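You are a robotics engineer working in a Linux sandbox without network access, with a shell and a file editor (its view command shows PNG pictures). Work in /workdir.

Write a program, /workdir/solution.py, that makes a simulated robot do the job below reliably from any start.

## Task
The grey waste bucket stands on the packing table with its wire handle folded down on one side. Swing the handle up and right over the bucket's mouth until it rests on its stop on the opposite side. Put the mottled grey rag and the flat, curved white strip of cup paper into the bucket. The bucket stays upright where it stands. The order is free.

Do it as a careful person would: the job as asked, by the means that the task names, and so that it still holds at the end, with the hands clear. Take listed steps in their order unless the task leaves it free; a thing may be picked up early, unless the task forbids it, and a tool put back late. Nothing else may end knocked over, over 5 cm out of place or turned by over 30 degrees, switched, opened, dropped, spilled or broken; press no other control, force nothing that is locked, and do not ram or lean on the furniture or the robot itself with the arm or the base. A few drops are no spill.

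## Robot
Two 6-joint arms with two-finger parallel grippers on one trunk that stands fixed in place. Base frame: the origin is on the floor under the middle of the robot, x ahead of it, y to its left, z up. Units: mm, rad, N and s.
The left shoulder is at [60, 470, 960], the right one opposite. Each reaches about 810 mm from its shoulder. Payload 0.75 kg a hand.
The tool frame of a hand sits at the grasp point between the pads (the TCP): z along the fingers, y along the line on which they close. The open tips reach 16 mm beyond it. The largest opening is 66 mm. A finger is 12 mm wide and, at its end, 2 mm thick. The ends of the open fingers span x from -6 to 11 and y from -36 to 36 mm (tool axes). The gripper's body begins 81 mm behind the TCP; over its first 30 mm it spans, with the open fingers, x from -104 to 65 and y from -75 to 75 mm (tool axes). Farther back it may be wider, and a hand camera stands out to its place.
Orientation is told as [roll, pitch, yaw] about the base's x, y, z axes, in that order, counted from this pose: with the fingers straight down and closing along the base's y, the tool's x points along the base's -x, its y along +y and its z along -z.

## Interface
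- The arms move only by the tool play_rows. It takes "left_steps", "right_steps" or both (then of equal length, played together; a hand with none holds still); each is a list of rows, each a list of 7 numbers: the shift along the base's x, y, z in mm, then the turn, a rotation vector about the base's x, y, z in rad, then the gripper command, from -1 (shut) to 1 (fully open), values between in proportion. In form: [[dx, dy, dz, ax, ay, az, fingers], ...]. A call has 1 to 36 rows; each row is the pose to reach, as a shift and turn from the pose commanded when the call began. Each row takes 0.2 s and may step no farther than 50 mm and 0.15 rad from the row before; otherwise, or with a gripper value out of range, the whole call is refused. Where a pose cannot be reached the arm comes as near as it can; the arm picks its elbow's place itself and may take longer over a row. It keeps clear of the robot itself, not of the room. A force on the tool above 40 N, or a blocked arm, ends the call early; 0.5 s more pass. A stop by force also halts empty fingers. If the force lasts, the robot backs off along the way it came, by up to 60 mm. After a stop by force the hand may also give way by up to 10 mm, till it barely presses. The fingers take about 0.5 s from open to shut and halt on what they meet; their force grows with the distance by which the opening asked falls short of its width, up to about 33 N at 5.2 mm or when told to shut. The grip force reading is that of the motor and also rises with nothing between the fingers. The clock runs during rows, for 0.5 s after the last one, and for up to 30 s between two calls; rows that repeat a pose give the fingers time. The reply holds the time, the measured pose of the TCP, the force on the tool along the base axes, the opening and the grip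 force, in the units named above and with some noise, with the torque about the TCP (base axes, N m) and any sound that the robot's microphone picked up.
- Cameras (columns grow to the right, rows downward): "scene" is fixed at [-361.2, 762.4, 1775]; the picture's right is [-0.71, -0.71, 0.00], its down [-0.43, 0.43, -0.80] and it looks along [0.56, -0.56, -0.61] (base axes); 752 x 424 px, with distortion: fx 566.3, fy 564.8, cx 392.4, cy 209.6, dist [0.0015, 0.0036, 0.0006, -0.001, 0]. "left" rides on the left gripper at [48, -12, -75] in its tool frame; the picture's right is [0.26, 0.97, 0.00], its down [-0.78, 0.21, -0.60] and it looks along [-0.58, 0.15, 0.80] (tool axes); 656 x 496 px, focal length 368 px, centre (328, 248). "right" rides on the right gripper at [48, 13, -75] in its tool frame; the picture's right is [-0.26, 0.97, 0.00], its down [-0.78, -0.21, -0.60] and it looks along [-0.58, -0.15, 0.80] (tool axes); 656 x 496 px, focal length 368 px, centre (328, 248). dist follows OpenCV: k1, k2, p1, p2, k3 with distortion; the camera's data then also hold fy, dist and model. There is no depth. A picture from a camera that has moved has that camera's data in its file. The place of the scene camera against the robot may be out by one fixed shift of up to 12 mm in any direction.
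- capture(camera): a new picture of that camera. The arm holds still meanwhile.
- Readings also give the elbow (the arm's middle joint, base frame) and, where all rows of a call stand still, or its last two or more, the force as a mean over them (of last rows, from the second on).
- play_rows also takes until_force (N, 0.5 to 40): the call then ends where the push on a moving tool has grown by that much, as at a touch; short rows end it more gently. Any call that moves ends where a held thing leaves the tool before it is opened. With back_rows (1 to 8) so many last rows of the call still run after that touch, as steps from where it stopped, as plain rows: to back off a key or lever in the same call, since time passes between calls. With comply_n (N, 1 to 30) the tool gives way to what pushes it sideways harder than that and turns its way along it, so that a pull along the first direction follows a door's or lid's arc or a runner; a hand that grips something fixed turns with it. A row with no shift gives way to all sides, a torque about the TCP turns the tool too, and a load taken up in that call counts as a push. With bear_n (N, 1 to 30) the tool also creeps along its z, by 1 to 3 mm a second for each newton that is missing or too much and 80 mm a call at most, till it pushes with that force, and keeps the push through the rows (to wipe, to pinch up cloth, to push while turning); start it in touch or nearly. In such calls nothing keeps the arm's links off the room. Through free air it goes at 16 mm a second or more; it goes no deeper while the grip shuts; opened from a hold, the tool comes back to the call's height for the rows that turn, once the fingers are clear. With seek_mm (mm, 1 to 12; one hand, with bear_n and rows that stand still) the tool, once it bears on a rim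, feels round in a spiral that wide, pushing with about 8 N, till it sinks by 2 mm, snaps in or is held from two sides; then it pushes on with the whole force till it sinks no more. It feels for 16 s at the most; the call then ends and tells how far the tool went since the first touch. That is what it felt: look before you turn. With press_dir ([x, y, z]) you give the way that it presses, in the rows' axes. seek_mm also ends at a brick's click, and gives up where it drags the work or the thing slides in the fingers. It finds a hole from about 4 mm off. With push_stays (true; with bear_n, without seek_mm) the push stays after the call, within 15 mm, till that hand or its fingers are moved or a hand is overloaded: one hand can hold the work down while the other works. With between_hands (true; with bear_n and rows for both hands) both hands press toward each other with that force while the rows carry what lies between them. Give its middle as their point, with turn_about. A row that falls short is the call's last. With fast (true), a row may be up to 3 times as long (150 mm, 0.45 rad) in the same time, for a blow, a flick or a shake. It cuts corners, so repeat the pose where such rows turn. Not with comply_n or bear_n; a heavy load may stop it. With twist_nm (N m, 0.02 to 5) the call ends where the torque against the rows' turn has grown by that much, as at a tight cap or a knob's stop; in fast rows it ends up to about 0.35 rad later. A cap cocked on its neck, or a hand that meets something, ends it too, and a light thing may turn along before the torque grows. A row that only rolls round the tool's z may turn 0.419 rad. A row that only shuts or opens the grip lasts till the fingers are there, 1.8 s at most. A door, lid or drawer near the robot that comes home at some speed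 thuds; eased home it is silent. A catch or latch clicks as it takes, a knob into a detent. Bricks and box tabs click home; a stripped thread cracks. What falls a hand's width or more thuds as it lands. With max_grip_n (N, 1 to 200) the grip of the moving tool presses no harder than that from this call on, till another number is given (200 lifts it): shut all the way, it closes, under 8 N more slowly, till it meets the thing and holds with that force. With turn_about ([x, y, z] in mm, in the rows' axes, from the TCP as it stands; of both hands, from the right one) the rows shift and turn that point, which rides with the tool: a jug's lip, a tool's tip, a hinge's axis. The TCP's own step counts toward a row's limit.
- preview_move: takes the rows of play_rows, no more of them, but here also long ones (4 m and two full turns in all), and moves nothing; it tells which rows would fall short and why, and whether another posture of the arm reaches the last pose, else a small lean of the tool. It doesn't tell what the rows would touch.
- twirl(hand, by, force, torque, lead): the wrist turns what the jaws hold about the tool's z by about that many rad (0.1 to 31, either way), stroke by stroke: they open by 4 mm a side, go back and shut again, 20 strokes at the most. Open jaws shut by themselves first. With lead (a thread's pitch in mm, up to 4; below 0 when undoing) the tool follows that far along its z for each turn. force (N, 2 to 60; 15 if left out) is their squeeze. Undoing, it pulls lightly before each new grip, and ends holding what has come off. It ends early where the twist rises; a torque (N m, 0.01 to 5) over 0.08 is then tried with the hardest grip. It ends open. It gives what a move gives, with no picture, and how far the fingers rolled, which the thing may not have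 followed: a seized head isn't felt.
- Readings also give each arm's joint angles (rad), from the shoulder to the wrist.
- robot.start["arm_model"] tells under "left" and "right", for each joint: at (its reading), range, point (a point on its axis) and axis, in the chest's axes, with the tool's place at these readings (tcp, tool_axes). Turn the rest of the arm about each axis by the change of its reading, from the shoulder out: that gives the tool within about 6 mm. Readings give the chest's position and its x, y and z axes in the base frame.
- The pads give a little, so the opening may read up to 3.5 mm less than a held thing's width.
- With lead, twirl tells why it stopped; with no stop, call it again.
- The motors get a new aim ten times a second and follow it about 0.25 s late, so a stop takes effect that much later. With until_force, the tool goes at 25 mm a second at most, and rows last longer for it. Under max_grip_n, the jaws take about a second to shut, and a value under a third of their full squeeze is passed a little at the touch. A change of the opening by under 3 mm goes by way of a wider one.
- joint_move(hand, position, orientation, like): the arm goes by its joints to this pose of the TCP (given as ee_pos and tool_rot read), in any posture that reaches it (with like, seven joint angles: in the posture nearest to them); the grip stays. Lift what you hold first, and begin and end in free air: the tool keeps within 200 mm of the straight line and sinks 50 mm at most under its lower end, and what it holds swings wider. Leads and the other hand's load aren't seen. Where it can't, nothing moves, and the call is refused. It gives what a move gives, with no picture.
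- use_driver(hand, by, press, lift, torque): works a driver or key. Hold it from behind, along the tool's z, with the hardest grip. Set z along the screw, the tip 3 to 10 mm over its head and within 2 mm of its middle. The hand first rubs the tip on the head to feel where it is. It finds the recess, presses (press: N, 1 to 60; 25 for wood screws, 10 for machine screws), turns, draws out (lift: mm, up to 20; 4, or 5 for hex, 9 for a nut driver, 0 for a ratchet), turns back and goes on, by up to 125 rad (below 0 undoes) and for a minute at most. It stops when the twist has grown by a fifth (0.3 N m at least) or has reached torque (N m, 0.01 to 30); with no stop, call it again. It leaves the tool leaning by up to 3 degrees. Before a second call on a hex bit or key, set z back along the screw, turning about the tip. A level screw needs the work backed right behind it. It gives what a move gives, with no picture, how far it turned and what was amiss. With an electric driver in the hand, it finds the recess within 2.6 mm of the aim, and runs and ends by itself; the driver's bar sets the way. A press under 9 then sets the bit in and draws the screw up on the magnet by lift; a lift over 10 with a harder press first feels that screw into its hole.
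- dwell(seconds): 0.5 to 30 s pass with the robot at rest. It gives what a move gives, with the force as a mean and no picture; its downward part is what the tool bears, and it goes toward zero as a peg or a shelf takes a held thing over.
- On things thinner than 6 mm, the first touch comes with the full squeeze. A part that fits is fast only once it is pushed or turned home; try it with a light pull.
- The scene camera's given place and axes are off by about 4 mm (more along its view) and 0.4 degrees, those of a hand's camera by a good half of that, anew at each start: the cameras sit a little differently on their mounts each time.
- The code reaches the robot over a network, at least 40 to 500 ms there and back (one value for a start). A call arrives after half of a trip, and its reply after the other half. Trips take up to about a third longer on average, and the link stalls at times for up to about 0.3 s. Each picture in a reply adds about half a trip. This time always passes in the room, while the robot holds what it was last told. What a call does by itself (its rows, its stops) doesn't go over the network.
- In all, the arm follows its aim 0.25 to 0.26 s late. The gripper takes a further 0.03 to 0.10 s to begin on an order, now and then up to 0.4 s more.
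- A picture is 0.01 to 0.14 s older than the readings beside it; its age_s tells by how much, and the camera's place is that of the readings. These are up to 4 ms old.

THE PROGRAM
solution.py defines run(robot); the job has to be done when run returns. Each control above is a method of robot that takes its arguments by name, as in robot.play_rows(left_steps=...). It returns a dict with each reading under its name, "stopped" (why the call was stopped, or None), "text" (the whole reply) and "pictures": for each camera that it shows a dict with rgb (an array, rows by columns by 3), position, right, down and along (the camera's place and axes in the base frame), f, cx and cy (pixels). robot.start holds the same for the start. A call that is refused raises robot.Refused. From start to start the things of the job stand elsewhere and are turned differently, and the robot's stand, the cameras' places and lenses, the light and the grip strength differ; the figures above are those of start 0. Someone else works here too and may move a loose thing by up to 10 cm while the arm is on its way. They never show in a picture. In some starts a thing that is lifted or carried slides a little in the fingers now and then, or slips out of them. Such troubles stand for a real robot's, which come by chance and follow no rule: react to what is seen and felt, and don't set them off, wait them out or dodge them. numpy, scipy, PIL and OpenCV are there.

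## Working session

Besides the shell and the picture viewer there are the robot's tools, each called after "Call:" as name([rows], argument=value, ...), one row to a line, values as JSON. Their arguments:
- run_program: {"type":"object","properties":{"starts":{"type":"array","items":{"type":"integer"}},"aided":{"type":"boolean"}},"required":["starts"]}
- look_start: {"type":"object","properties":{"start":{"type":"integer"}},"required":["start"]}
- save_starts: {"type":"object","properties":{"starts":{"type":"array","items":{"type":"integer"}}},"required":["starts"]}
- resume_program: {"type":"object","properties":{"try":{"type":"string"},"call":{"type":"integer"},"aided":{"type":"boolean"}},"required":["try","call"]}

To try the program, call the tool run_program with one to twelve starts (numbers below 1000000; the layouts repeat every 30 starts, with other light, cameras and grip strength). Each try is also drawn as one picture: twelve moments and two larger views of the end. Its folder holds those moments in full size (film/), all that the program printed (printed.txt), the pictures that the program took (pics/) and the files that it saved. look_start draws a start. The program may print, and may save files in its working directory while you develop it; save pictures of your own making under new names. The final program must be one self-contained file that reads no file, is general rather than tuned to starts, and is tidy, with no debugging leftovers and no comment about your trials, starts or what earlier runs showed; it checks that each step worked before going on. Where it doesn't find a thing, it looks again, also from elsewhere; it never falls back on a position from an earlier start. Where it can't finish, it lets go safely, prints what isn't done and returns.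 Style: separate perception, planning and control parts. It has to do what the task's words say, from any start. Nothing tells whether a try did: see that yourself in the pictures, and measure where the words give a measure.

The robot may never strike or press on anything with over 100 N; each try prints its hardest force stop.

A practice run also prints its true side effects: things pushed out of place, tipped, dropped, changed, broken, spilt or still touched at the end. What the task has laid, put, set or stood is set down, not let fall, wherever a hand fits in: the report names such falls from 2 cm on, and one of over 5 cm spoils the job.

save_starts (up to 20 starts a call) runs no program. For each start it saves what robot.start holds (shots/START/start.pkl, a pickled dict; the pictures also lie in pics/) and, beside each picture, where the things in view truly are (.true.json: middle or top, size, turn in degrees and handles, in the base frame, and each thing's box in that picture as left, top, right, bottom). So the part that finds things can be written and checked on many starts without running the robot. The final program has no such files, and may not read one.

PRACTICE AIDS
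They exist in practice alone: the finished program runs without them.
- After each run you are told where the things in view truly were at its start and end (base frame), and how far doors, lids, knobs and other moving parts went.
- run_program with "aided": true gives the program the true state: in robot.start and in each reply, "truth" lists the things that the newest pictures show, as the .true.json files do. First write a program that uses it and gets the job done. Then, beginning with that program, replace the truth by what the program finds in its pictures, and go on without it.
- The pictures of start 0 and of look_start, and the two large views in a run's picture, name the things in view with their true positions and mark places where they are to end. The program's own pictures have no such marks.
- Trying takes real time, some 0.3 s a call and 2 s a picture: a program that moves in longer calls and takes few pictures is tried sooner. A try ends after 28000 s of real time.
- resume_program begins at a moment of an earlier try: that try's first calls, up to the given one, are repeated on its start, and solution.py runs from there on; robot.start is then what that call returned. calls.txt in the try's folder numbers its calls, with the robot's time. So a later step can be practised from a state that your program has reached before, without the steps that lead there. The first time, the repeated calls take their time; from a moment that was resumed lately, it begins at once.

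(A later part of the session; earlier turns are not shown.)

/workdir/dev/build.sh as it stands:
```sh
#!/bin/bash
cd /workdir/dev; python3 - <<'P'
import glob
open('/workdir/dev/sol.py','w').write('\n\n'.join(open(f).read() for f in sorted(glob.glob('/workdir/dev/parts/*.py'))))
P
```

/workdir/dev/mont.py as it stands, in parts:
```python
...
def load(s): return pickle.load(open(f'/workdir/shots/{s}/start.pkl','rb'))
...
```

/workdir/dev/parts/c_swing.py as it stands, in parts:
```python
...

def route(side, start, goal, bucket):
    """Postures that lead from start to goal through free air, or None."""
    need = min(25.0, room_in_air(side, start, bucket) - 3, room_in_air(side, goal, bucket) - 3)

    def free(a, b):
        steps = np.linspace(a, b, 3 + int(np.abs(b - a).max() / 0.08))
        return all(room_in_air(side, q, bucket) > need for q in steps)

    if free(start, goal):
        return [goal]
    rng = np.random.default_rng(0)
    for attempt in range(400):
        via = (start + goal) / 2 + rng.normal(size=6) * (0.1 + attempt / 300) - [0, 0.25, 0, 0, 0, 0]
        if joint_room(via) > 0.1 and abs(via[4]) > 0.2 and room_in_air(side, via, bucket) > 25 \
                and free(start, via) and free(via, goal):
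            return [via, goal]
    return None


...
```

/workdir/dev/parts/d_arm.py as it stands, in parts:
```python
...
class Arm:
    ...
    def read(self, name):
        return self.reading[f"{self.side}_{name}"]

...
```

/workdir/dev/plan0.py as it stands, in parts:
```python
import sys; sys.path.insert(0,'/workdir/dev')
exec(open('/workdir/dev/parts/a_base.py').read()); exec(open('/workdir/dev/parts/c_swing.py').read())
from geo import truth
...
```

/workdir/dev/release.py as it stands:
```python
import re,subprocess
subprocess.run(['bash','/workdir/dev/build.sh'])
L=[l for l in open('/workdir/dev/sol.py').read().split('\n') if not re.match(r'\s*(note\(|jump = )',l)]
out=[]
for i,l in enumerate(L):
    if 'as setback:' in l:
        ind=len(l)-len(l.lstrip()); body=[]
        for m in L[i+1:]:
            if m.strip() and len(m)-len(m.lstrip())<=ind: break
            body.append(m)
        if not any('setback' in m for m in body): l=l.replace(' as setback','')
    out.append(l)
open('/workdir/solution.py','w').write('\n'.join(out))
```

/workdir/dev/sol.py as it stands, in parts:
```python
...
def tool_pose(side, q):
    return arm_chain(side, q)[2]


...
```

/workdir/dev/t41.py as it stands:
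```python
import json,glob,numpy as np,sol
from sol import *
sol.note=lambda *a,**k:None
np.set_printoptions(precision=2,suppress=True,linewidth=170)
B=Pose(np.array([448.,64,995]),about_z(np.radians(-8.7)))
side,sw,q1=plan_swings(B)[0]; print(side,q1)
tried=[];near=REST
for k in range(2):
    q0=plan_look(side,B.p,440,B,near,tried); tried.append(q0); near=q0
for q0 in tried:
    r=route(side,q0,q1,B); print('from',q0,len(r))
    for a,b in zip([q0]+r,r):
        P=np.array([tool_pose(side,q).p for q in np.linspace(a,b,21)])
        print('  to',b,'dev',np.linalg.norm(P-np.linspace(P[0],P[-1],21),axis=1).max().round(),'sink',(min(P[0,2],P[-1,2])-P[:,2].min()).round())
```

```bash
cd /workdir/dev; python3 - <<'P'
def sub(f,a,b):
    s=open(f).read(); assert s.count(a)==1,(f,a); open(f,'w').write(s.replace(a,b))
f='parts/c_swing.py'
sub(f,'''def route(side, start, goal, bucket):
''','''def legs(side, start, goal):
    """The stops of a joint move, cut up until the tool keeps near a straight line on each leg."""
    way = np.linspace(start, goal, 11)
    points = np.array([tool_pose(side, q).p for q in way])
    bow = points - np.linspace(points[0], points[-1], len(way))
    if np.linalg.norm(bow, axis=1).max() < 170 and points[:, 2].min() > points[[0, -1], 2].min() - 40:
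        return [goal]
    between = max(way[3:-3], key=lambda q: abs(q[4]))    # no stop with a straight wrist
    return legs(side, start, between) + legs(side, between, goal)


def route(side, start, goal, bucket):
''')
sub(f,"""    if free(start, goal):
        return [goal]
""","""    if free(start, goal):
        return legs(side, start, goal)
""")
sub(f,"            return [via, goal]\n","            return legs(side, start, via) + legs(side, via, goal)\n")
P
bash build.sh; python3 t41.py; cat > t42.py <<'P'
import pickle,glob,numpy as np
np.set_printoptions(precision=1,suppress=True,linewidth=200)
for d in sorted(glob.glob('/workdir/runs/019_start*')):
    log=pickle.load(open(d+'/log.pkl','rb'))
    ks=[i for i,b in enumerate(log) if b['args'].get('bear_n') and 'left_steps' in b['args']]
    k=ks[-1]; print(d[-7:])
    for b in log[k-1:k+6]:
        r=b['last']
        if b['call']!='play_rows': continue
        if b['args']['left_steps'][-1][2]>20: break
        print('  g%.2f'%b['args']['left_steps'][-1][6],'t%.1f'%r['time'],np.array(r['left_ee_pos']),np.array(r['left_force']),r['left_opening'],r['left_grasp_force'],(b['rep']['stopped'] or '')[8:75])
P
python3 t42.py
```

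```text
right [ 0.36  0.72  0.75 -2.02 -1.4   0.  ]
from [0.9  0.26 0.67 0.14 1.06 2.72] 2
  to [ 0.52  0.58  0.73 -1.37 -0.66  0.82] dev 115.0 sink 0.0
  to [ 0.36  0.72  0.75 -2.02 -1.4   0.  ] dev 23.0 sink 0.0
from [0.66 0.27 0.72 0.9  1.43 1.6 ] 2
  to [0.57 0.41 0.73 0.03 0.58 1.12] dev 35.0 sink 20.0
  to [ 0.36  0.72  0.75 -2.02 -1.4   0.  ] dev 159.0 sink 0.0
start50
  g1.00 t149.8 [330.4 264.8 771.8] [-8.1  5.7  6.4] 64.0 0.0 
  g1.00 t151.7 [331.8 263.7 765.6] [-8.8  8.2 17.2] 63.9 0.1 
  g0.30 t153.3 [335.6 266.  765.5] [-0.8 -0.9  3.2] 42.3 0.1 in row 2 (left hand): the held thing left the tool; the commanded p
  g0.30 t154.4 [335.5 265.9 765.5] [ 0.1 -0.7  2.2] 42.7 0.0 
  g-1.00 t156.7 [335.2 265.5 765.6] [ 0.  -1.4 -0.1] 1.5 33.6 
start51
  g1.00 t181.1 [290.4 291.9 771.1] [ 2.1 -2.3  6.5] 66.2 0.1 
  g1.00 t183.3 [291.1 292.3 765.3] [-3.7  1.3 19.4] 65.2 0.0 
  g0.30 t184.6 [291.2 292.2 765.3] [ 0.7 -0.8  3.8] 43.9 5.4 in row 1 (left hand): the force on the tool passed its limit at 40 
  g0.30 t186.1 [290.9 292.1 765.3] [ 0.  -1.7  1.5] 43.3 1.7 
  g-1.00 t188.6 [290.6 292.1 765.4] [ 1.4 -2.2  0.4] 1.3 33.3 
start52
  g1.00 t166.9 [283.  311.  771.2] [ 2.  -0.7  5.9] 66.0 0.1 
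  g1.00 t169.0 [283.4 311.1 766.5] [-0.6 -0.3 17.9] 65.6 0.3 
  g0.30 t170.5 [283.7 311.3 766.5] [-2.9  2.9 10.2] 46.4 0.1 in row 2 (left hand): the held thing left the tool; the commanded p
  g0.30 t171.7 [283.6 311.7 766.7] [-5.5  4.8  0.8] 42.9 0.7 
  g-1.00 t174.2 [284.2 310.9 766.7] [ 1.  -0.5  1. ] 1.6 33.2 
start53
  g1.00 t144.0 [289.3 291.1 771.5] [ 0.3 -2.2  6.1] 66.1 0.1 
  g1.00 t145.8 [289.7 290.8 766.3] [ 0.5 -0.4 16.7] 66.1 0.0 
  g0.30 t147.0 [287.1 289.7 766.3] [-0.4 -0.6  4.4] 43.1 0.1 in row 2 (left hand): the held thing left the tool; the commanded p
  g0.30 t148.0 [287.1 289.7 766.3] [-0.6 -0.8  3.1] 43.2 0.0 
  g-1.00 t150.2 [287.7 290.6 766.3] [ 4.2 -0.5 -0.8] 1.3 32.0 
start55
  g1.00 t159.8 [291.6 298.3 772.5] [ 1.9 -0.6  5.9] 63.8 0.1 
  g1.00 t161.8 [291.8 298.  767.7] [-0.3  2.1 10.7] 64.0 0.1 
  g0.30 t163.2 [287.  295.4 767.7] [-8.9 -2.8 14.6] 44.1 4.8 
  g-1.00 t164.4 [285.6 294.6 767.8] [-3.1  1.7  4.9] 12.1 1.5 in row 1 (left hand): the force on the tool passed its limit at 40 
  g-1.00 t165.8 [285.8 294.6 767.9] [-1.5 -0.4  1.7] 2.1 4.6 
start56
  g1.00 t156.3 [328.6 308.8 769.7] [-5.5  3.6  5.1] 66.0 0.0 
  g1.00 t158.2 [329.5 307.9 765.9] [-6.9  2.4 12.8] 66.0 0.1 
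  g0.30 t159.7 [327.4 306.2 766.1] [-1.7  0.8  3.9] 46.3 0.0 in row 2 (left hand): the held thing left the tool; the commanded p
  g0.30 t161.3 [328.2 306.4 766.1] [-1.5 -0.3  1.8] 46.1 0.5 
  g-1.00 t163.5 [328.5 306.1 766.1] [ 1.4 -1.1  0.5] 1.3 32.9 
start57
  g1.00 t148.5 [285.5 403.5 770.7] [-8.7  3.2  6.7] 66.0 0.2 
  g1.00 t150.4 [286.3 403.3 766.3] [-7.6  3.3 15.4] 66.0 0.1 
  g0.30 t151.4 [285.1 401.5 766.3] [-3.3  1.7  0.8] 56.6 0.6 in row 1 (left hand): the force on the tool passed its limit at 41 
  g0.30 t154.0 [283.9 400.8 766.3] [ 0.3 -1.1  1.2] 41.7 0.6 
  g-1.00 t156.2 [283.9 401.  766.2] [-0.2 -1.5  0.8] 1.3 30.0 
start58
  g1.00 t160.6 [289.6 288.4 769.6] [ 2.5 -1.3  5.9] 65.8 0.0 
  g1.00 t162.6 [290.  288.2 765.3] [ 2.5 -0.7 16.2] 65.4 0.1 
  g0.30 t163.9 [291.8 289.1 765.4] [ 4.9 -0.4 10.2] 43.2 2.0 
  g-1.00 t170.1 [290.9 288.8 765.2] [-1.2  3.5  9.7] 1.7 7.8 
start59
  g1.00 t165.2 [282.3 248.3 770.9] [ 1.9 -3.6  6.9] 65.9 0.0 
  g1.00 t167.3 [282.5 248.6 765.4] [-0.7  0.3 15.5] 65.8 0.0 
  g0.30 t168.8 [284.5 250.2 765.2] [-0.1  4.  15.3] 43.8 3.6 
  g-1.00 t175.0 [282.9 248.9 765.4] [-1.3  2.  15.6] 3.1 6.5 
```

```bash
cd /workdir/dev; cp ../solution.py release020.py; python3 release.py; cd ..; diff dev/release020.py solution.py; python3 -c "import solution"
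```

```text
797a798,808
> def legs(side, start, goal):
>     """The stops of a joint move, cut up until the tool keeps near a straight line on each leg."""
>     way = np.linspace(start, goal, 11)
>     points = np.array([tool_pose(side, q).p for q in way])
>     bow = points - np.linspace(points[0], points[-1], len(way))
>     if np.linalg.norm(bow, axis=1).max() < 170 and points[:, 2].min() > points[[0, -1], 2].min() - 40:
>         return [goal]
>     between = max(way[3:-3], key=lambda q: abs(q[4]))    # no stop with a straight wrist
>     return legs(side, start, between) + legs(side, between, goal)
> 
> 
807c818
<         return [goal]
---
>         return legs(side, start, goal)
813c824
<             return [via, goal]
---
>             return legs(side, start, via) + legs(side, via, goal)
```

Call:
run_program(starts=[339,310,311,312,313,314,315,316,317,318,319])

```text
start 339: the program ran to its end; ended at 204 s after 105 calls; force stops 0; side effects: none; picture: runs/021_start339/film.png
truly, at the start (base frame, mm): waste bucket handle middle [579.0, 44.0, 988.0], turned to 93.0 degrees (shut 93.0, open -93.0); cotton rag middle [260.0, -220.0, 753.0], its own corners [[179.0, -169.0, 751.0], [207.0, -307.0, 751.0], [338.0, -268.0, 756.0], [311.0, -134.0, 752.0]], 93% lying open; waste bucket middle [448.0, 64.0, 883.0], turned 81.0 degrees; paper cup blank middle [280.0, 300.0, 750.0], its own corners [[217.0, 335.0, 750.0], [284.0, 228.0, 750.0], [339.0, 238.0, 750.0], [250.0, 380.0, 750.0]], 100% lying open; top cup middle [430.0, -370.0, 876.0], turned -90.0 degrees; top cup middle [425.0, -280.0, 876.0], turned -23.0 degrees; counted cup stack middle [430.0, -370.0, 823.0], turned -90.0 degrees; top cup middle [530.0, -365.0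, 876.0], turned 111.0 degrees; counted cup stack middle [425.0, -280.0, 823.0], turned -23.0 degrees; top cup middle [525.0, -270.0, 876.0], turned 178.0 degrees; cup scale tare button middle [414.0, 415.0, 769.0], slid to -0.0 (shut 0.0, open 2.0); counted cup stack middle [530.0, -365.0, 823.0], turned 111.0 degrees; top cup middle [435.0, -190.0, 876.0], turned 44.0 degrees; sealer timer dial middle [414.0, 314.0, 771.0], turned to 105.0 degrees (shut 0.0, open 245.0); sealer arm middle [585.0, 300.0, 880.0], turned to 24.0 degrees (shut 24.0, open 0.0); cup scale middle [500.0, 470.0, 759.0], turned -90.0 degrees
truly, at the end (base frame, mm): waste bucket handle middle [317.0, 84.0, 988.0], turned to -93.0 degrees (shut 93.0, open -93.0); cotton rag middle [482.0, 109.0, 771.0], its own corners [[494.0, 152.0, 755.0], [436.0, 45.0, 757.0], [529.0, 125.0, 767.0], [488.0, 161.0, 805.0]], 35% lying open; waste bucket middle [449.0, 64.0, 883.0], turned 81.0 degrees; paper cup blank middle [464.0, 57.0, 777.0], its own corners [[531.0, 40.0, 784.0], [441.0, 118.0, 796.0], [394.0, 103.0, 777.0], [516.0, -5.0, 755.0]], 84% lying open; top cup middle [430.0, -370.0, 876.0], turned -90.0 degrees; top cup middle [425.0, -280.0, 876.0], turned -23.0 degrees; counted cup stack middle [430.0, -370.0, 823.0], turned -90.0 degrees; top cup middle [530.0, -365.0, 876.0], turned 111.0 degrees; counted cup stack middle [425.0, -280.0, 823.0], turned -23.0 degrees; top cup middle [525.0, -270.0, 876.0], turned 178.0 degrees; counted cup stack middle [530.0, -365.0, 823.0], turned 111.0 degrees; cup scale tare button middle [414.0, 415.0, 769.0], slid to -0.0 (shut 0.0, open 2.0); top cup middle [435.0, -190.0, 876.0], turned 44.0 degrees; sealer arm middle [585.0, 300.0, 880.0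], turned to 24.0 degrees (shut 24.0, open 0.0); sealer timer dial middle [414.0, 314.0, 771.0], turned to 105.0 degrees (shut 0.0, open 245.0); counted cup stack middle [525.0, -270.0, 823.0], turned 178.0 degrees
truly, parts that move: waste bucket handle turns from 93 (shut) to -93 (open) degrees: 93 at the start, -93 to 93 on the way, -93 at the end; cup scale tare button slides from 0 (shut) to 2 (open) mm: -0 at the start, -0 to -0 on the way, -0 at the end; sealer timer dial turns from 0 (shut) to 245 (open) degrees: 105 at the start, 105 to 105 on the way, 105 at the end; sealer arm turns from 24 (shut) to 0 (open) degrees: 24 at the start, 24 to 24 on the way, 24 at the end; oil pump handle slides from 0 (shut) to 35 (open) mm: -0 at the start, -0 to -0 on the way, -0 at the end; hand wheel turns from 0 (shut) to 360 (open) degrees: 0 at the start, 0 to 0 on the way, 0 at the end
Done: swing the handle over.
Done: put the rag into the bucket.
Done: put the paper strip into the bucket.
Done: take the hands away.

start 310: the program ran to its end; ended at 163 s after 96 calls; force stops 0; side effects: none; picture: runs/021_start310/film.png
truly, at the start (base frame, mm): waste bucket handle middle [503.0, -47.0, 988.0], turned to 93.0 degrees (shut 93.0, open -93.0); cotton rag middle [260.0, -220.0, 753.0], its own corners [[179.0, -169.0, 751.0], [207.0, -307.0, 751.0], [338.0, -268.0, 756.0], [311.0, -134.0, 752.0]], 93% lying open; waste bucket middle [508.0, 86.0, 883.0], turned -2.0 degrees; paper cup blank middle [280.0, 300.0, 750.0], its own corners [[217.0, 335.0, 750.0], [284.0, 228.0, 750.0], [339.0, 238.0, 750.0], [250.0, 380.0, 750.0]], 100% lying open; top cup middle [430.0, -370.0, 876.0], turned -90.0 degrees; top cup middle [425.0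, -280.0, 876.0], turned -23.0 degrees; counted cup stack middle [430.0, -370.0, 823.0], turned -90.0 degrees; top cup middle [530.0, -365.0, 876.0], turned 111.0 degrees; counted cup stack middle [425.0, -280.0, 823.0], turned -23.0 degrees; top cup middle [525.0, -270.0, 876.0], turned 178.0 degrees; cup scale tare button middle [414.0, 415.0, 769.0], slid to -0.0 (shut 0.0, open 2.0); counted cup stack middle [530.0, -365.0, 823.0], turned 111.0 degrees; top cup middle [435.0, -190.0, 876.0], turned 44.0 degrees; sealer timer dial middle [414.0, 314.0, 771.0], turned to 105.0 degrees (shut 0.0, open 245.0); sealer arm middle [585.0, 300.0, 880.0], turned to 24.0 degrees (shut 24.0, open 0.0); counted cup stack middle [525.0, -270.0, 823.0], turned 178.0 degrees
truly, at the end (base frame, mm): waste bucket handle middle [503.0, -47.0, 988.0], turned to 93.0 degrees (shut 93.0, open -93.0); cotton rag middle [533.0, 116.0, 766.0], its own corners [[538.0, 164.0, 755.0], [510.0, 52.0, 757.0], [600.0, 108.0, 758.0], [540.0, 183.0, 789.0]], 43% lying open; waste bucket middle [508.0, 86.0, 883.0], turned -2.0 degrees; paper cup blank middle [520.0, 68.0, 788.0], its own corners [[466.0, 102.0, 764.0], [521.0, 0.0, 784.0], [574.0, 6.0, 798.0], [492.0, 146.0, 781.0]], 90% lying open; top cup middle [430.0, -370.0, 876.0], turned -90.0 degrees; top cup middle [425.0, -280.0, 876.0], turned -23.0 degrees; counted cup stack middle [430.0, -370.0, 823.0], turned -90.0 degrees; top cup middle [530.0, -365.0, 876.0], turned 111.0 degrees; counted cup stack middle [425.0, -280.0, 823.0], turned -23.0 degrees; top cup middle [525.0, -270.0, 876.0], turned 178.0 degrees; cup scale tare button middle [414.0, 415.0, 769.0], slid to -0.0 (shut 0.0, open 2.0); counted cup stack middle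 [530.0, -365.0, 823.0], turned 111.0 degrees; top cup middle [435.0, -190.0, 876.0], turned 44.0 degrees; sealer arm middle [585.0, 300.0, 880.0], turned to 24.0 degrees (shut 24.0, open 0.0); sealer timer dial middle [414.0, 314.0, 771.0], turned to 105.0 degrees (shut 0.0, open 245.0); cup scale middle [500.0, 470.0, 759.0], turned -90.0 degrees
truly, parts that move: waste bucket handle turns from 93 (shut) to -93 (open) degrees: 93 at the start, 93 to 93 on the way, 93 at the end; cup scale tare button slides from 0 (shut) to 2 (open) mm: -0 at the start, -0 to -0 on the way, -0 at the end; sealer timer dial turns from 0 (shut) to 245 (open) degrees: 105 at the start, 105 to 105 on the way, 105 at the end; sealer arm turns from 24 (shut) to 0 (open) degrees: 24 at the start, 24 to 24 on the way, 24 at the end; hand wheel turns from 0 (shut) to 360 (open) degrees: 0 at the start, 0 to 0 on the way, 0 at the end
Handle: the left arm refused a move: it found no way there; nothing moved.
Handle: the left arm refused a move: it found no way there; nothing moved.
Handle: the left arm refused a move: it found no way there; nothing moved.
Handle: the left arm refused a move: it found no way there; nothing moved.
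Handle: the left arm refused a move: it found no way there; nothing moved.
Handle: the left arm refused a move: it found no way there; nothing moved.
NOT DONE: swing the handle over (every attempt failed).
Done: put the rag into the bucket.
Done: put the paper strip into the bucket.
Done: take the hands away.

start 311: the program ran to its end; ended at 314 s after 205 calls; force stops 0; side effects: none; picture: runs/021_start311/film.png
truly, at the start (base frame, mm): waste bucket handle middle [588.0, 72.0, 988.0], turned to 93.0 degrees (shut 93.0, open -93.0); cotton rag middle [260.0, -220.0, 753.0], its own corners [[179.0, -169.0, 751.0], [207.0, -307.0, 751.0], [338.0, -268.0, 756.0], [311.0, -134.0, 752.0]], 93% lying open; waste bucket middle [456.0, 88.0, 883.0], turned 83.0 degrees; paper cup blank middle [280.0, 300.0, 750.0], its own corners [[217.0, 335.0, 750.0], [284.0, 228.0, 750.0], [339.0, 238.0, 750.0], [250.0, 380.0, 750.0]], 100% lying open; top cup middle [430.0, -370.0, 876.0], turned -90.0 degrees; top cup middle [425.0, -280.0, 876.0], turned -23.0 degrees; counted cup stack middle [430.0, -370.0, 823.0], turned -90.0 degrees; top cup middle [530.0, -365.0, 876.0], turned 111.0 degrees; counted cup stack middle [425.0, -280.0, 823.0], turned -23.0 degrees; top cup middle [525.0, -270.0, 876.0], turned 178.0 degrees; cup scale tare button middle [414.0, 415.0, 769.0], slid to -0.0 (shut 0.0, open 2.0); counted cup stack middle [530.0, -365.0, 823.0], turned 111.0 degrees; top cup middle [435.0, -190.0, 876.0], turned 44.0 degrees; sealer timer dial middle [414.0, 314.0, 771.0], turned to 105.0 degrees (shut 0.0, open 245.0); sealer arm middle [585.0, 300.0, 880.0], turned to 24.0 degrees (shut 24.0, open 0.0); counted cup stack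 middle [525.0, -270.0, 823.0], turned 178.0 degrees
truly, at the end (base frame, mm): waste bucket handle middle [588.0, 72.0, 988.0], turned to 93.0 degrees (shut 93.0, open -93.0); cotton rag middle [486.0, 132.0, 767.0], its own corners [[491.0, 180.0, 755.0], [461.0, 71.0, 758.0], [540.0, 141.0, 765.0], [479.0, 186.0, 769.0]], 37% lying open; waste bucket middle [456.0, 88.0, 883.0], turned 83.0 degrees; paper cup blank middle [461.0, 91.0, 783.0], its own corners [[520.0, 110.0, 810.0], [409.0, 124.0, 805.0], [379.0, 96.0, 770.0], [541.0, 75.0, 772.0]], 63% lying open; top cup middle [430.0, -370.0, 876.0], turned -90.0 degrees; top cup middle [425.0, -280.0, 876.0], turned -23.0 degrees; counted cup stack middle [430.0, -370.0, 823.0], turned -90.0 degrees; top cup middle [530.0, -365.0, 876.0], turned 111.0 degrees; counted cup stack middle [425.0, -280.0, 823.0], turned -23.0 degrees; top cup middle [525.0, -270.0, 876.0], turned 178.0 degrees; counted cup stack middle [530.0, -365.0, 823.0], turned 111.0 degrees; top cup middle [435.0, -190.0, 876.0], turned 44.0 degrees; sealer arm middle [585.0, 300.0, 880.0], turned to 24.0 degrees (shut 24.0, open 0.0); sealer timer dial middle [414.0, 314.0, 771.0], turned to 105.0 degrees (shut 0.0, open 245.0); cup scale middle [500.0, 470.0, 759.0], turned -90.0 degrees; counted cup stack middle [525.0, -270.0, 823.0], turned 178.0 degrees
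truly, parts that move: waste bucket handle turns from 93 (shut) to -93 (open) degrees: 93 at the start, 90.5 to 93 on the way, 93 at the end; cup scale tare button slides from 0 (shut) to 2 (open) mm: -0 at the start, -0 to -0 on the way, -0 at the end; sealer timer dial turns from 0 (shut) to 245 (open) degrees: 105 at the start, 105 to 105 on the way, 105 at the end; sealer arm turns from 24 (shut) to 0 (open) degrees: 24 at the start, 24 to 24 on the way, 24 at the end; hand wheel turns from 0 (shut) to 360 (open) degrees: 0 at the start, 0 to 0 on the way, 0 at the end; oil pump handle slides from 0 (shut) to 35 (open) mm: -0 at the start, -0 to -0 on the way, -0 at the end
Handle: the wire slipped off the finger.
Handle: the wire slipped off the finger.
Handle: the wire slipped off the finger.
Handle: the wire slipped off the finger.
Handle: the wire slipped off the finger.
Handle: the wire slipped off the finger.
NOT DONE: swing the handle over (every attempt failed).
Done: put the rag into the bucket.
Done: put the paper strip into the bucket.
Done: take the hands away.

start 312: the program ran to its end; ended at 181 s after 104 calls; force stops 1, the hardest at 40 N; side effects: none; picture: runs/021_start312/film.png
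truly, at the start (base frame, mm): waste bucket handle middle [337.0, 61.0, 988.0], turned to 93.0 degrees (shut 93.0, open -93.0); cotton rag middle [260.0, -170.0, 753.0], its own corners [[179.0, -119.0, 751.0], [207.0, -257.0, 751.0], [338.0, -218.0, 756.0], [311.0, -84.0, 752.0]], 93% lying open; waste bucket middle [466.0, 91.0, 883.0], turned -77.0 degrees; paper cup blank middle [280.0, 350.0, 750.0], its own corners [[217.0, 385.0, 750.0], [284.0, 278.0, 750.0], [339.0, 288.0, 750.0], [250.0, 430.0, 750.0]], 100% lying open; top cup middle [430.0, -320.0, 876.0], turned -90.0 degrees; counted cup stack middle [430.0, -320.0, 823.0], turned -90.0 degrees; top cup middle [425.0, -230.0, 876.0], turned -23.0 degrees; top cup middle [530.0, -315.0, 876.0], turned 111.0 degrees; cup scale tare button middle [414.0, 465.0, 769.0], slid to -0.0 (shut 0.0, open 2.0); sealer arm middle [585.0, 350.0, 880.0], turned to 24.0 degrees (shut 24.0, open 0.0); sealer timer dial middle [414.0, 364.0, 771.0], turned to 105.0 degrees (shut 0.0, open 245.0); counted cup stack middle [425.0, -230.0, 823.0], turned -23.0 degrees; counted cup stack middle [530.0, -315.0, 823.0], turned 111.0 degrees; top cup middle [525.0, -220.0, 876.0], turned 178.0 degrees; cup scale middle [500.0, 520.0, 759.0], turned -90.0 degrees
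truly, at the end (base frame, mm): waste bucket handle middle [598.0, 118.0, 988.0], turned to -93.0 degrees (shut 93.0, open -93.0); cotton rag middle [495.0, 111.0, 767.0], its own corners [[403.0, 102.0, 755.0], [519.0, 95.0, 756.0], [568.0, 103.0, 772.0], [536.0, 147.0, 755.0]], 46% lying open; waste bucket middle [468.0, 88.0, 883.0], turned -77.0 degrees; paper cup blank middle [452.0, 90.0, 790.0], its own corners [[396.0, 106.0, 755.0], [475.0, 25.0, 789.0], [518.0, 45.0, 816.0], [407.0, 158.0, 771.0]], 86% lying open; top cup middle [430.0, -320.0, 876.0], turned -90.0 degrees; counted cup stack middle [430.0, -320.0, 823.0], turned -90.0 degrees; top cup middle [425.0, -230.0, 876.0], turned -23.0 degrees; top cup middle [530.0, -315.0, 876.0], turned 111.0 degrees; cup scale tare button middle [414.0, 465.0, 769.0], slid to -0.0 (shut 0.0, open 2.0); sealer arm middle [585.0, 350.0, 880.0], turned to 24.0 degrees (shut 24.0, open 0.0); sealer timer dial middle [414.0, 364.0, 771.0], turned to 105.0 degrees (shut 0.0, open 245.0); counted cup stack middle [425.0, -230.0, 823.0], turned -23.0 degrees; counted cup stack middle [530.0, -315.0, 823.0], turned 111.0 degrees; top cup middle [525.0, -220.0, 876.0], turned 178.0 degrees; cup scale middle [500.0, 520.0, 759.0], turned -90.0 degrees; top cup middle [435.0, -140.0, 876.0], turned 44.0 degrees
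truly, parts that move: waste bucket handle turns from 93 (shut) to -93 (open) degrees: 93 at the start, -93 to 93 on the way, -93 at the end; cup scale tare button slides from 0 (shut) to 2 (open) mm: -0 at the start, -0 to -0 on the way, -0 at the end; sealer arm turns from 24 (shut) to 0 (open) degrees: 24 at the start, 24 to 24 on the way, 24 at the end; sealer timer dial turns from 0 (shut) to 245 (open) degrees: 105 at the start, 105 to 105 on the way, 105 at the end; hand wheel turns from 0 (shut) to 360 (open) degrees: 0 at the start, 0 to 0 on the way, 0 at the end
Done: swing the handle over.
Done: put the rag into the bucket.
Done: put the paper strip into the bucket.
Done: take the hands away.

start 313: the program ran to its end; ended at 196 s after 105 calls; force stops 0; side effects: none; picture: runs/021_start313/film.png
truly, at the start (base frame, mm): waste bucket handle middle [302.0, -65.0, 988.0], turned to 93.0 degrees (shut 93.0, open -93.0); cotton rag middle [260.0, -220.0, 753.0], its own corners [[179.0, -169.0, 751.0], [207.0, -307.0, 751.0], [338.0, -268.0, 756.0], [311.0, -134.0, 752.0]], 93% lying open; waste bucket middle [355.0, 57.0, 883.0], turned -24.0 degrees; paper cup blank middle [280.0, 300.0, 750.0], its own corners [[217.0, 335.0, 750.0], [284.0, 228.0, 750.0], [339.0, 238.0, 750.0], [250.0, 380.0, 750.0]], 100% lying open; top cup middle [430.0, -370.0, 876.0], turned -90.0 degrees; top cup middle [425.0, -280.0, 876.0], turned -23.0 degrees; counted cup stack middle [430.0, -370.0, 823.0], turned -90.0 degrees; top cup middle [530.0, -365.0, 876.0], turned 111.0 degrees; counted cup stack middle [425.0, -280.0, 823.0], turned -23.0 degrees; top cup middle [525.0, -270.0, 876.0], turned 178.0 degrees; cup scale tare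 button middle [414.0, 415.0, 769.0], slid to -0.0 (shut 0.0, open 2.0); counted cup stack middle [530.0, -365.0, 823.0], turned 111.0 degrees; top cup middle [435.0, -190.0, 876.0], turned 44.0 degrees; sealer arm middle [585.0, 300.0, 880.0], turned to 24.0 degrees (shut 24.0, open 0.0); sealer timer dial middle [414.0, 314.0, 771.0], turned to 105.0 degrees (shut 0.0, open 245.0); counted cup stack middle [525.0, -270.0, 823.0], turned 178.0 degrees
truly, at the end (base frame, mm): waste bucket handle middle [407.0, 179.0, 988.0], turned to -93.0 degrees (shut 93.0, open -93.0); cotton rag middle [368.0, 76.0, 763.0], its own corners [[302.0, 9.0, 755.0], [354.0, 56.0, 757.0], [401.0, 145.0, 757.0], [335.0, 145.0, 756.0]], 58% lying open; waste bucket middle [355.0, 58.0, 883.0], turned -23.0 degrees; paper cup blank middle [348.0, 69.0, 781.0], its own corners [[411.0, 58.0, 805.0], [324.0, 133.0, 775.0], [279.0, 110.0, 754.0], [401.0, 5.0, 791.0]], 88% lying open; top cup middle [430.0, -370.0, 876.0], turned -90.0 degrees; top cup middle [425.0, -280.0, 876.0], turned -23.0 degrees; counted cup stack middle [430.0, -370.0, 823.0], turned -90.0 degrees; top cup middle [530.0, -365.0, 876.0], turned 111.0 degrees; counted cup stack middle [425.0, -280.0, 823.0], turned -23.0 degrees; top cup middle [525.0, -270.0, 876.0], turned 178.0 degrees; cup scale tare button middle [414.0, 415.0, 769.0], slid to -0.0 (shut 0.0, open 2.0); counted cup stack middle [530.0, -365.0, 823.0], turned 111.0 degrees; top cup middle [435.0, -190.0, 876.0], turned 44.0 degrees; sealer timer dial middle [414.0, 314.0, 771.0], turned to 105.0 degrees (shut 0.0, open 245.0); sealer arm middle [585.0, 300.0, 880.0], turned to 24.0 degrees (shut 24.0, open 0.0); counted cup stack middle [525.0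, -270.0, 823.0], turned 178.0 degrees
truly, parts that move: waste bucket handle turns from 93 (shut) to -93 (open) degrees: 93 at the start, -93 to 93 on the way, -93 at the end; cup scale tare button slides from 0 (shut) to 2 (open) mm: -0 at the start, -0 to -0 on the way, -0 at the end; sealer arm turns from 24 (shut) to 0 (open) degrees: 24 at the start, 24 to 24 on the way, 24 at the end; sealer timer dial turns from 0 (shut) to 245 (open) degrees: 105 at the start, 105 to 105 on the way, 105 at the end
Done: swing the handle over.
Done: put the rag into the bucket.
Done: put the paper strip into the bucket.
Done: take the hands away.

start 314: the program ran to its end; ended at 173 s after 97 calls; force stops 0; side effects: none; picture: runs/021_start314/film.png
truly, at the start (base frame, mm): waste bucket handle middle [484.0, -108.0, 988.0], turned to 93.0 degrees (shut 93.0, open -93.0); cotton rag middle [310.0, -270.0, 753.0], its own corners [[229.0, -219.0, 751.0], [257.0, -357.0, 751.0], [388.0, -318.0, 756.0], [361.0, -184.0, 752.0]], 93% lying open; waste bucket middle [484.0, 25.0, 883.0], turned 0.0 degrees; paper cup blank middle [330.0, 250.0, 750.0], its own corners [[267.0, 285.0, 750.0], [334.0, 178.0, 750.0], [389.0, 188.0, 750.0], [300.0, 330.0, 750.0]], 100% lying open; top cup middle [480.0, -420.0, 876.0], turned -90.0 degrees; top cup middle [475.0, -330.0, 876.0], turned -23.0 degrees; counted cup stack middle [480.0, -420.0, 823.0], turned -90.0 degrees; counted cup stack middle [475.0, -330.0, 823.0], turned -23.0 degrees; top cup middle [580.0, -415.0, 876.0], turned 111.0 degrees; top cup middle [485.0, -240.0, 876.0], turned 44.0 degrees; top cup middle [575.0, -320.0, 876.0], turned 178.0 degrees; counted cup stack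 middle [580.0, -415.0, 823.0], turned 111.0 degrees; cup scale tare button middle [464.0, 365.0, 769.0], slid to -0.0 (shut 0.0, open 2.0); counted cup stack middle [485.0, -240.0, 823.0], turned 44.0 degrees
truly, at the end (base frame, mm): waste bucket handle middle [484.0, -108.0, 988.0], turned to 93.0 degrees (shut 93.0, open -93.0); cotton rag middle [505.0, 67.0, 765.0], its own corners [[439.0, 108.0, 757.0], [505.0, -16.0, 760.0], [542.0, 107.0, 769.0], [552.0, 94.0, 758.0]], 50% lying open; waste bucket middle [484.0, 25.0, 883.0], turned 0.0 degrees; paper cup blank middle [494.0, 10.0, 770.0], its own corners [[559.0, -7.0, 763.0], [477.0, 75.0, 780.0], [425.0, 58.0, 772.0], [540.0, -57.0, 755.0]], 95% lying open; top cup middle [480.0, -420.0, 876.0], turned -90.0 degrees; top cup middle [475.0, -330.0, 876.0], turned -23.0 degrees; counted cup stack middle [480.0, -420.0, 823.0], turned -90.0 degrees; top cup middle [580.0, -415.0, 876.0], turned 111.0 degrees; counted cup stack middle [475.0, -330.0, 823.0], turned -23.0 degrees; top cup middle [485.0, -240.0, 876.0], turned 44.0 degrees; top cup middle [575.0, -320.0, 876.0], turned 178.0 degrees; cup scale tare button middle [464.0, 365.0, 769.0], slid to -0.0 (shut 0.0, open 2.0); counted cup stack middle [580.0, -415.0, 823.0], turned 111.0 degrees; counted cup stack middle [485.0, -240.0, 823.0], turned 44.0 degrees; counted cup stack middle [575.0, -320.0, 823.0], turned 178.0 degrees
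truly, parts that move: waste bucket handle turns from 93 (shut) to -93 (open) degrees: 93 at the start, 93 to 93 on the way, 93 at the end; cup scale tare button slides from 0 (shut) to 2 (open) mm: -0 at the start, -0 to -0 on the way, -0 at the end; sealer arm turns from 24 (shut) to 0 (open) degrees: 24 at the start, 24 to 24 on the way, 24 at the end; sealer timer dial turns from 0 (shut) to 245 (open) degrees: 105 at the start, 105 to 105 on the way, 105 at the end; hand wheel turns from 0 (shut) to 360 (open) degrees: 0 at the start, 0 to 0 on the way, 0 at the end
Handle: the left arm refused a move: it found no way there; nothing moved.
Handle: the left arm refused a move: it found no way there; nothing moved.
Handle: the left arm refused a move: it found no way there; nothing moved.
Handle: the left arm refused a move: it found no way there; nothing moved.
Handle: the left arm refused a move: it found no way there; nothing moved.
Handle: the left arm refused a move: it found no way there; nothing moved.
NOT DONE: swing the handle over (every attempt failed).
Done: put the rag into the bucket.
Done: put the paper strip into the bucket.
Done: take the hands away.

start 315: the program ran to its end; ended at 168 s after 97 calls; force stops 0; side effects: none; picture: runs/021_start315/film.png
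truly, at the start (base frame, mm): waste bucket handle middle [494.0, -53.0, 988.0], turned to 93.0 degrees (shut 93.0, open -93.0); cotton rag middle [310.0, -170.0, 753.0], its own corners [[229.0, -119.0, 751.0], [257.0, -257.0, 751.0], [388.0, -218.0, 756.0], [361.0, -84.0, 752.0]], 93% lying open; waste bucket middle [498.0, 80.0, 883.0], turned -2.0 degrees; paper cup blank middle [330.0, 350.0, 750.0], its own corners [[267.0, 385.0, 750.0], [334.0, 278.0, 750.0], [389.0, 288.0, 750.0], [300.0, 430.0, 750.0]], 100% lying open; top cup middle [480.0, -320.0, 876.0], turned -90.0 degrees; counted cup stack middle [480.0, -320.0, 823.0], turned -90.0 degrees; top cup middle [475.0, -230.0, 876.0], turned -23.0 degrees; cup scale tare button middle [464.0, 465.0, 769.0], slid to -0.0 (shut 0.0, open 2.0); top cup middle [580.0, -315.0, 876.0], turned 111.0 degrees; sealer timer dial middle [464.0, 364.0, 771.0], turned to 105.0 degrees (shut 0.0, open 245.0); counted cup stack middle [475.0, -230.0, 823.0], turned -23.0 degrees
truly, at the end (base frame, mm): waste bucket handle middle [494.0, -53.0, 988.0], turned to 93.0 degrees (shut 93.0, open -93.0); cotton rag middle [547.0, 98.0, 771.0], its own corners [[533.0, 59.0, 758.0], [590.0, 82.0, 755.0], [596.0, 91.0, 756.0], [505.0, 105.0, 756.0]], 31% lying open; waste bucket middle [498.0, 80.0, 883.0], turned -2.0 degrees; paper cup blank middle [502.0, 65.0, 776.0], its own corners [[442.0, 87.0, 755.0], [527.0, 4.0, 755.0], [575.0, 25.0, 773.0], [447.0, 126.0, 785.0]], 86% lying open; top cup middle [480.0, -320.0, 876.0], turned -90.0 degrees; counted cup stack middle [480.0, -320.0, 823.0], turned -90.0 degrees; top cup middle [475.0, -230.0, 876.0], turned -23.0 degrees; top cup middle [580.0, -315.0,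 876.0], turned 111.0 degrees; cup scale tare button middle [464.0, 465.0, 769.0], slid to -0.0 (shut 0.0, open 2.0); sealer timer dial middle [464.0, 364.0, 771.0], turned to 105.0 degrees (shut 0.0, open 245.0); counted cup stack middle [475.0, -230.0, 823.0], turned -23.0 degrees; sealer arm middle [635.0, 350.0, 880.0], turned to 24.0 degrees (shut 24.0, open 0.0); counted cup stack middle [580.0, -315.0, 823.0], turned 111.0 degrees
truly, parts that move: waste bucket handle turns from 93 (shut) to -93 (open) degrees: 93 at the start, 93 to 93 on the way, 93 at the end; cup scale tare button slides from 0 (shut) to 2 (open) mm: -0 at the start, -0 to -0 on the way, -0 at the end; sealer timer dial turns from 0 (shut) to 245 (open) degrees: 105 at the start, 105 to 105 on the way, 105 at the end; sealer arm turns from 24 (shut) to 0 (open) degrees: 24 at the start, 24 to 24 on the way, 24 at the end
Handle: the left arm refused a move: it found no way there; nothing moved.
Handle: the left arm refused a move: it found no way there; nothing moved.
Handle: the left arm refused a move: it found no way there; nothing moved.
Handle: the left arm refused a move: it found no way there; nothing moved.
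Handle: the left arm refused a move: it found no way there; nothing moved.
Handle: the left arm refused a move: it found no way there; nothing moved.
NOT DONE: swing the handle over (every attempt failed).
Done: put the rag into the bucket.
Done: put the paper strip into the bucket.
Done: take the hands away.

start 316: the program ran to its end; ended at 200 s after 106 calls; force stops 0; side effects: none; picture: runs/021_start316/film.png
truly, at the start (base frame, mm): waste bucket handle middle [473.0, -138.0, 988.0], turned to 93.0 degrees (shut 93.0, open -93.0); cotton rag middle [310.0, -270.0, 753.0], its own corners [[229.0, -219.0, 751.0], [257.0, -357.0, 751.0], [388.0, -318.0, 756.0], [361.0, -184.0, 752.0]], 93% lying open; waste bucket middle [462.0, -6.0, 883.0], turned 5.0 degrees; paper cup blank middle [330.0, 250.0, 750.0], its own corners [[267.0, 285.0, 750.0], [334.0, 178.0, 750.0], [389.0, 188.0, 750.0], [300.0, 330.0, 750.0]], 100% lying open; top cup middle [480.0, -420.0, 876.0], turned -90.0 degrees; top cup middle [475.0, -330.0, 876.0], turned -23.0 degrees; counted cup stack middle [480.0, -420.0, 823.0], turned -90.0 degrees; counted cup stack middle [475.0, -330.0, 823.0], turned -23.0 degrees; top cup middle [580.0, -415.0, 876.0], turned 111.0 degrees; top cup middle [485.0, -240.0, 876.0], turned 44.0 degrees; top cup middle [575.0, -320.0, 876.0], turned 178.0 degrees; counted cup stack middle [580.0, -415.0, 823.0], turned 111.0 degrees; cup scale tare button middle [464.0, 365.0, 769.0], slid to -0.0 (shut 0.0, open 2.0); counted cup stack middle [485.0, -240.0, 823.0], turned 44.0 degrees
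truly, at the end (base frame, mm): waste bucket handle middle [452.0, 127.0, 988.0], turned to -93.0 degrees (shut 93.0, open -93.0); cotton rag middle [497.0, 27.0, 770.0], its own corners [[435.0, -9.0, 755.0], [518.0, 30.0, 755.0], [561.0, -21.0, 758.0], [502.0, 87.0, 767.0]], 45% lying open; waste bucket middle [463.0, -6.0, 883.0], turned 5.0 degrees; paper cup blank middle [481.0, -18.0, 778.0], its own corners [[543.0, -41.0, 775.0], [474.0, 43.0, 802.0], [423.0, 40.0, 783.0], [522.0, -86.0, 755.0]], 81% lying open; top cup middle [480.0, -420.0, 876.0], turned -90.0 degrees; top cup middle [475.0, -330.0, 876.0], turned -23.0 degrees; counted cup stack middle [480.0, -420.0, 823.0], turned -90.0 degrees; counted cup stack middle [475.0, -330.0, 823.0], turned -23.0 degrees; top cup middle [580.0, -415.0, 876.0], turned 111.0 degrees; top cup middle [485.0, -240.0, 876.0], turned 44.0 degrees; top cup middle [575.0, -320.0, 876.0], turned 178.0 degrees; cup scale tare button middle [464.0, 365.0, 769.0], slid to -0.0 (shut 0.0, open 2.0); counted cup stack middle [580.0, -415.0, 823.0], turned 111.0 degrees; counted cup stack middle [485.0, -240.0, 823.0], turned 44.0 degrees
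truly, parts that move: waste bucket handle turns from 93 (shut) to -93 (open) degrees: 93 at the start, -93 to 93 on the way, -93 at the end; cup scale tare button slides from 0 (shut) to 2 (open) mm: -0 at the start, -0 to -0 on the way, -0 at the end; sealer timer dial turns from 0 (shut) to 245 (open) degrees: 105 at the start, 105 to 105 on the way, 105 at the end; sealer arm turns from 24 (shut) to 0 (open) degrees: 24 at the start, 24 to 24 on the way, 24 at the end
Done: swing the handle over.
Done: put the rag into the bucket.
Done: put the paper strip into the bucket.
Done: take the hands away.

start 317: the program ran to its end; ended at 191 s after 103 calls; force stops 1, the hardest at 40 N; side effects: none; picture: runs/021_start317/film.png
truly, at the start (base frame, mm): waste bucket handle middle [440.0, 6.0, 988.0], turned to 93.0 degrees (shut 93.0, open -93.0); cotton rag middle [260.0, -170.0, 753.0], its own corners [[179.0, -119.0, 751.0], [207.0, -257.0, 751.0], [338.0, -218.0, 756.0], [311.0, -84.0, 752.0]], 93% lying open; waste bucket middle [442.0, 139.0, 883.0], turned -1.0 degrees; paper cup blank middle [280.0, 350.0, 750.0], its own corners [[217.0, 385.0, 750.0], [284.0, 278.0, 750.0], [339.0, 288.0, 750.0], [250.0, 430.0, 750.0]], 100% lying open; top cup middle [430.0, -320.0, 876.0], turned -90.0 degrees; counted cup stack middle [430.0, -320.0, 823.0], turned -90.0 degrees; top cup middle [425.0, -230.0, 876.0], turned -23.0 degrees; top cup middle [530.0, -315.0, 876.0], turned 111.0 degrees; cup scale tare button middle [414.0, 465.0, 769.0], slid to -0.0 (shut 0.0, open 2.0); sealer arm middle [585.0, 350.0, 880.0], turned to 24.0 degrees (shut 24.0, open 0.0); sealer timer dial middle [414.0, 364.0, 771.0], turned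 to 105.0 degrees (shut 0.0, open 245.0); counted cup stack middle [425.0, -230.0, 823.0], turned -23.0 degrees; counted cup stack middle [530.0, -315.0, 823.0], turned 111.0 degrees; top cup middle [525.0, -220.0, 876.0], turned 178.0 degrees; cup scale middle [500.0, 520.0, 759.0], turned -90.0 degrees
truly, at the end (base frame, mm): waste bucket handle middle [444.0, 271.0, 988.0], turned to -93.0 degrees (shut 93.0, open -93.0); cotton rag middle [453.0, 146.0, 766.0], its own corners [[451.0, 200.0, 755.0], [424.0, 112.0, 755.0], [508.0, 143.0, 758.0], [487.0, 209.0, 757.0]], 47% lying open; waste bucket middle [442.0, 139.0, 883.0], turned -1.0 degrees; paper cup blank middle [430.0, 147.0, 786.0], its own corners [[495.0, 158.0, 806.0], [392.0, 199.0, 764.0], [354.0, 162.0, 755.0], [497.0, 103.0, 811.0]], 88% lying open; top cup middle [430.0, -320.0, 876.0], turned -90.0 degrees; counted cup stack middle [430.0, -320.0, 823.0], turned -90.0 degrees; top cup middle [425.0, -230.0, 876.0], turned -23.0 degrees; top cup middle [530.0, -315.0, 876.0], turned 111.0 degrees; cup scale tare button middle [414.0, 465.0, 769.0], slid to -0.0 (shut 0.0, open 2.0); sealer arm middle [585.0, 350.0, 880.0], turned to 24.0 degrees (shut 24.0, open 0.0); sealer timer dial middle [414.0, 364.0, 771.0], turned to 105.0 degrees (shut 0.0, open 245.0); counted cup stack middle [425.0, -230.0, 823.0], turned -23.0 degrees; counted cup stack middle [530.0, -315.0, 823.0], turned 111.0 degrees; top cup middle [525.0, -220.0, 876.0], turned 178.0 degrees; cup scale middle [500.0, 520.0, 759.0], turned -90.0 degrees; top cup middle [435.0, -140.0, 876.0], turned 44.0 degrees
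truly, parts that move: waste bucket handle turns from 93 (shut) to -93 (open) degrees: 93 at the start, -93 to 93 on the way, -93 at the end; cup scale tare button slides from 0 (shut) to 2 (open) mm: -0 at the start, -0 to -0 on the way, -0 at the end; sealer arm turns from 24 (shut) to 0 (open) degrees: 24 at the start, 24 to 24 on the way, 24 at the end; sealer timer dial turns from 0 (shut) to 245 (open) degrees: 105 at the start, 105 to 105 on the way, 105 at the end; hand wheel turns from 0 (shut) to 360 (open) degrees: 0 at the start, 0 to 0 on the way, 0 at the end
Done: swing the handle over.
Done: put the rag into the bucket.
Done: put the paper strip into the bucket.
Done: take the hands away.

start 318: the program ran to its end; ended at 199 s after 103 calls; force stops 0; side effects: none; picture: runs/021_start318/film.png
truly, at the start (base frame, mm): waste bucket handle middle [397.0, -61.0, 988.0], turned to 93.0 degrees (shut 93.0, open -93.0); cotton rag middle [260.0, -220.0, 753.0], its own corners [[179.0, -169.0, 751.0], [207.0, -307.0, 751.0], [338.0, -268.0, 756.0], [311.0, -134.0, 752.0]], 93% lying open; waste bucket middle [449.0, 61.0, 883.0], turned -23.0 degrees; paper cup blank middle [280.0, 300.0, 750.0], its own corners [[217.0, 335.0, 750.0], [284.0, 228.0, 750.0], [339.0, 238.0, 750.0], [250.0, 380.0, 750.0]], 100% lying open; top cup middle [430.0, -370.0, 876.0], turned -90.0 degrees; top cup middle [425.0, -280.0, 876.0], turned -23.0 degrees; counted cup stack middle [430.0, -370.0, 823.0], turned -90.0 degrees; top cup middle [530.0, -365.0, 876.0], turned 111.0 degrees; counted cup stack middle [425.0, -280.0, 823.0], turned -23.0 degrees; top cup middle [525.0, -270.0, 876.0], turned 178.0 degrees; cup scale tare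 button middle [414.0, 415.0, 769.0], slid to -0.0 (shut 0.0, open 2.0); counted cup stack middle [530.0, -365.0, 823.0], turned 111.0 degrees; top cup middle [435.0, -190.0, 876.0], turned 44.0 degrees; sealer timer dial middle [414.0, 314.0, 771.0], turned to 105.0 degrees (shut 0.0, open 245.0); sealer arm middle [585.0, 300.0, 880.0], turned to 24.0 degrees (shut 24.0, open 0.0); counted cup stack middle [525.0, -270.0, 823.0], turned 178.0 degrees
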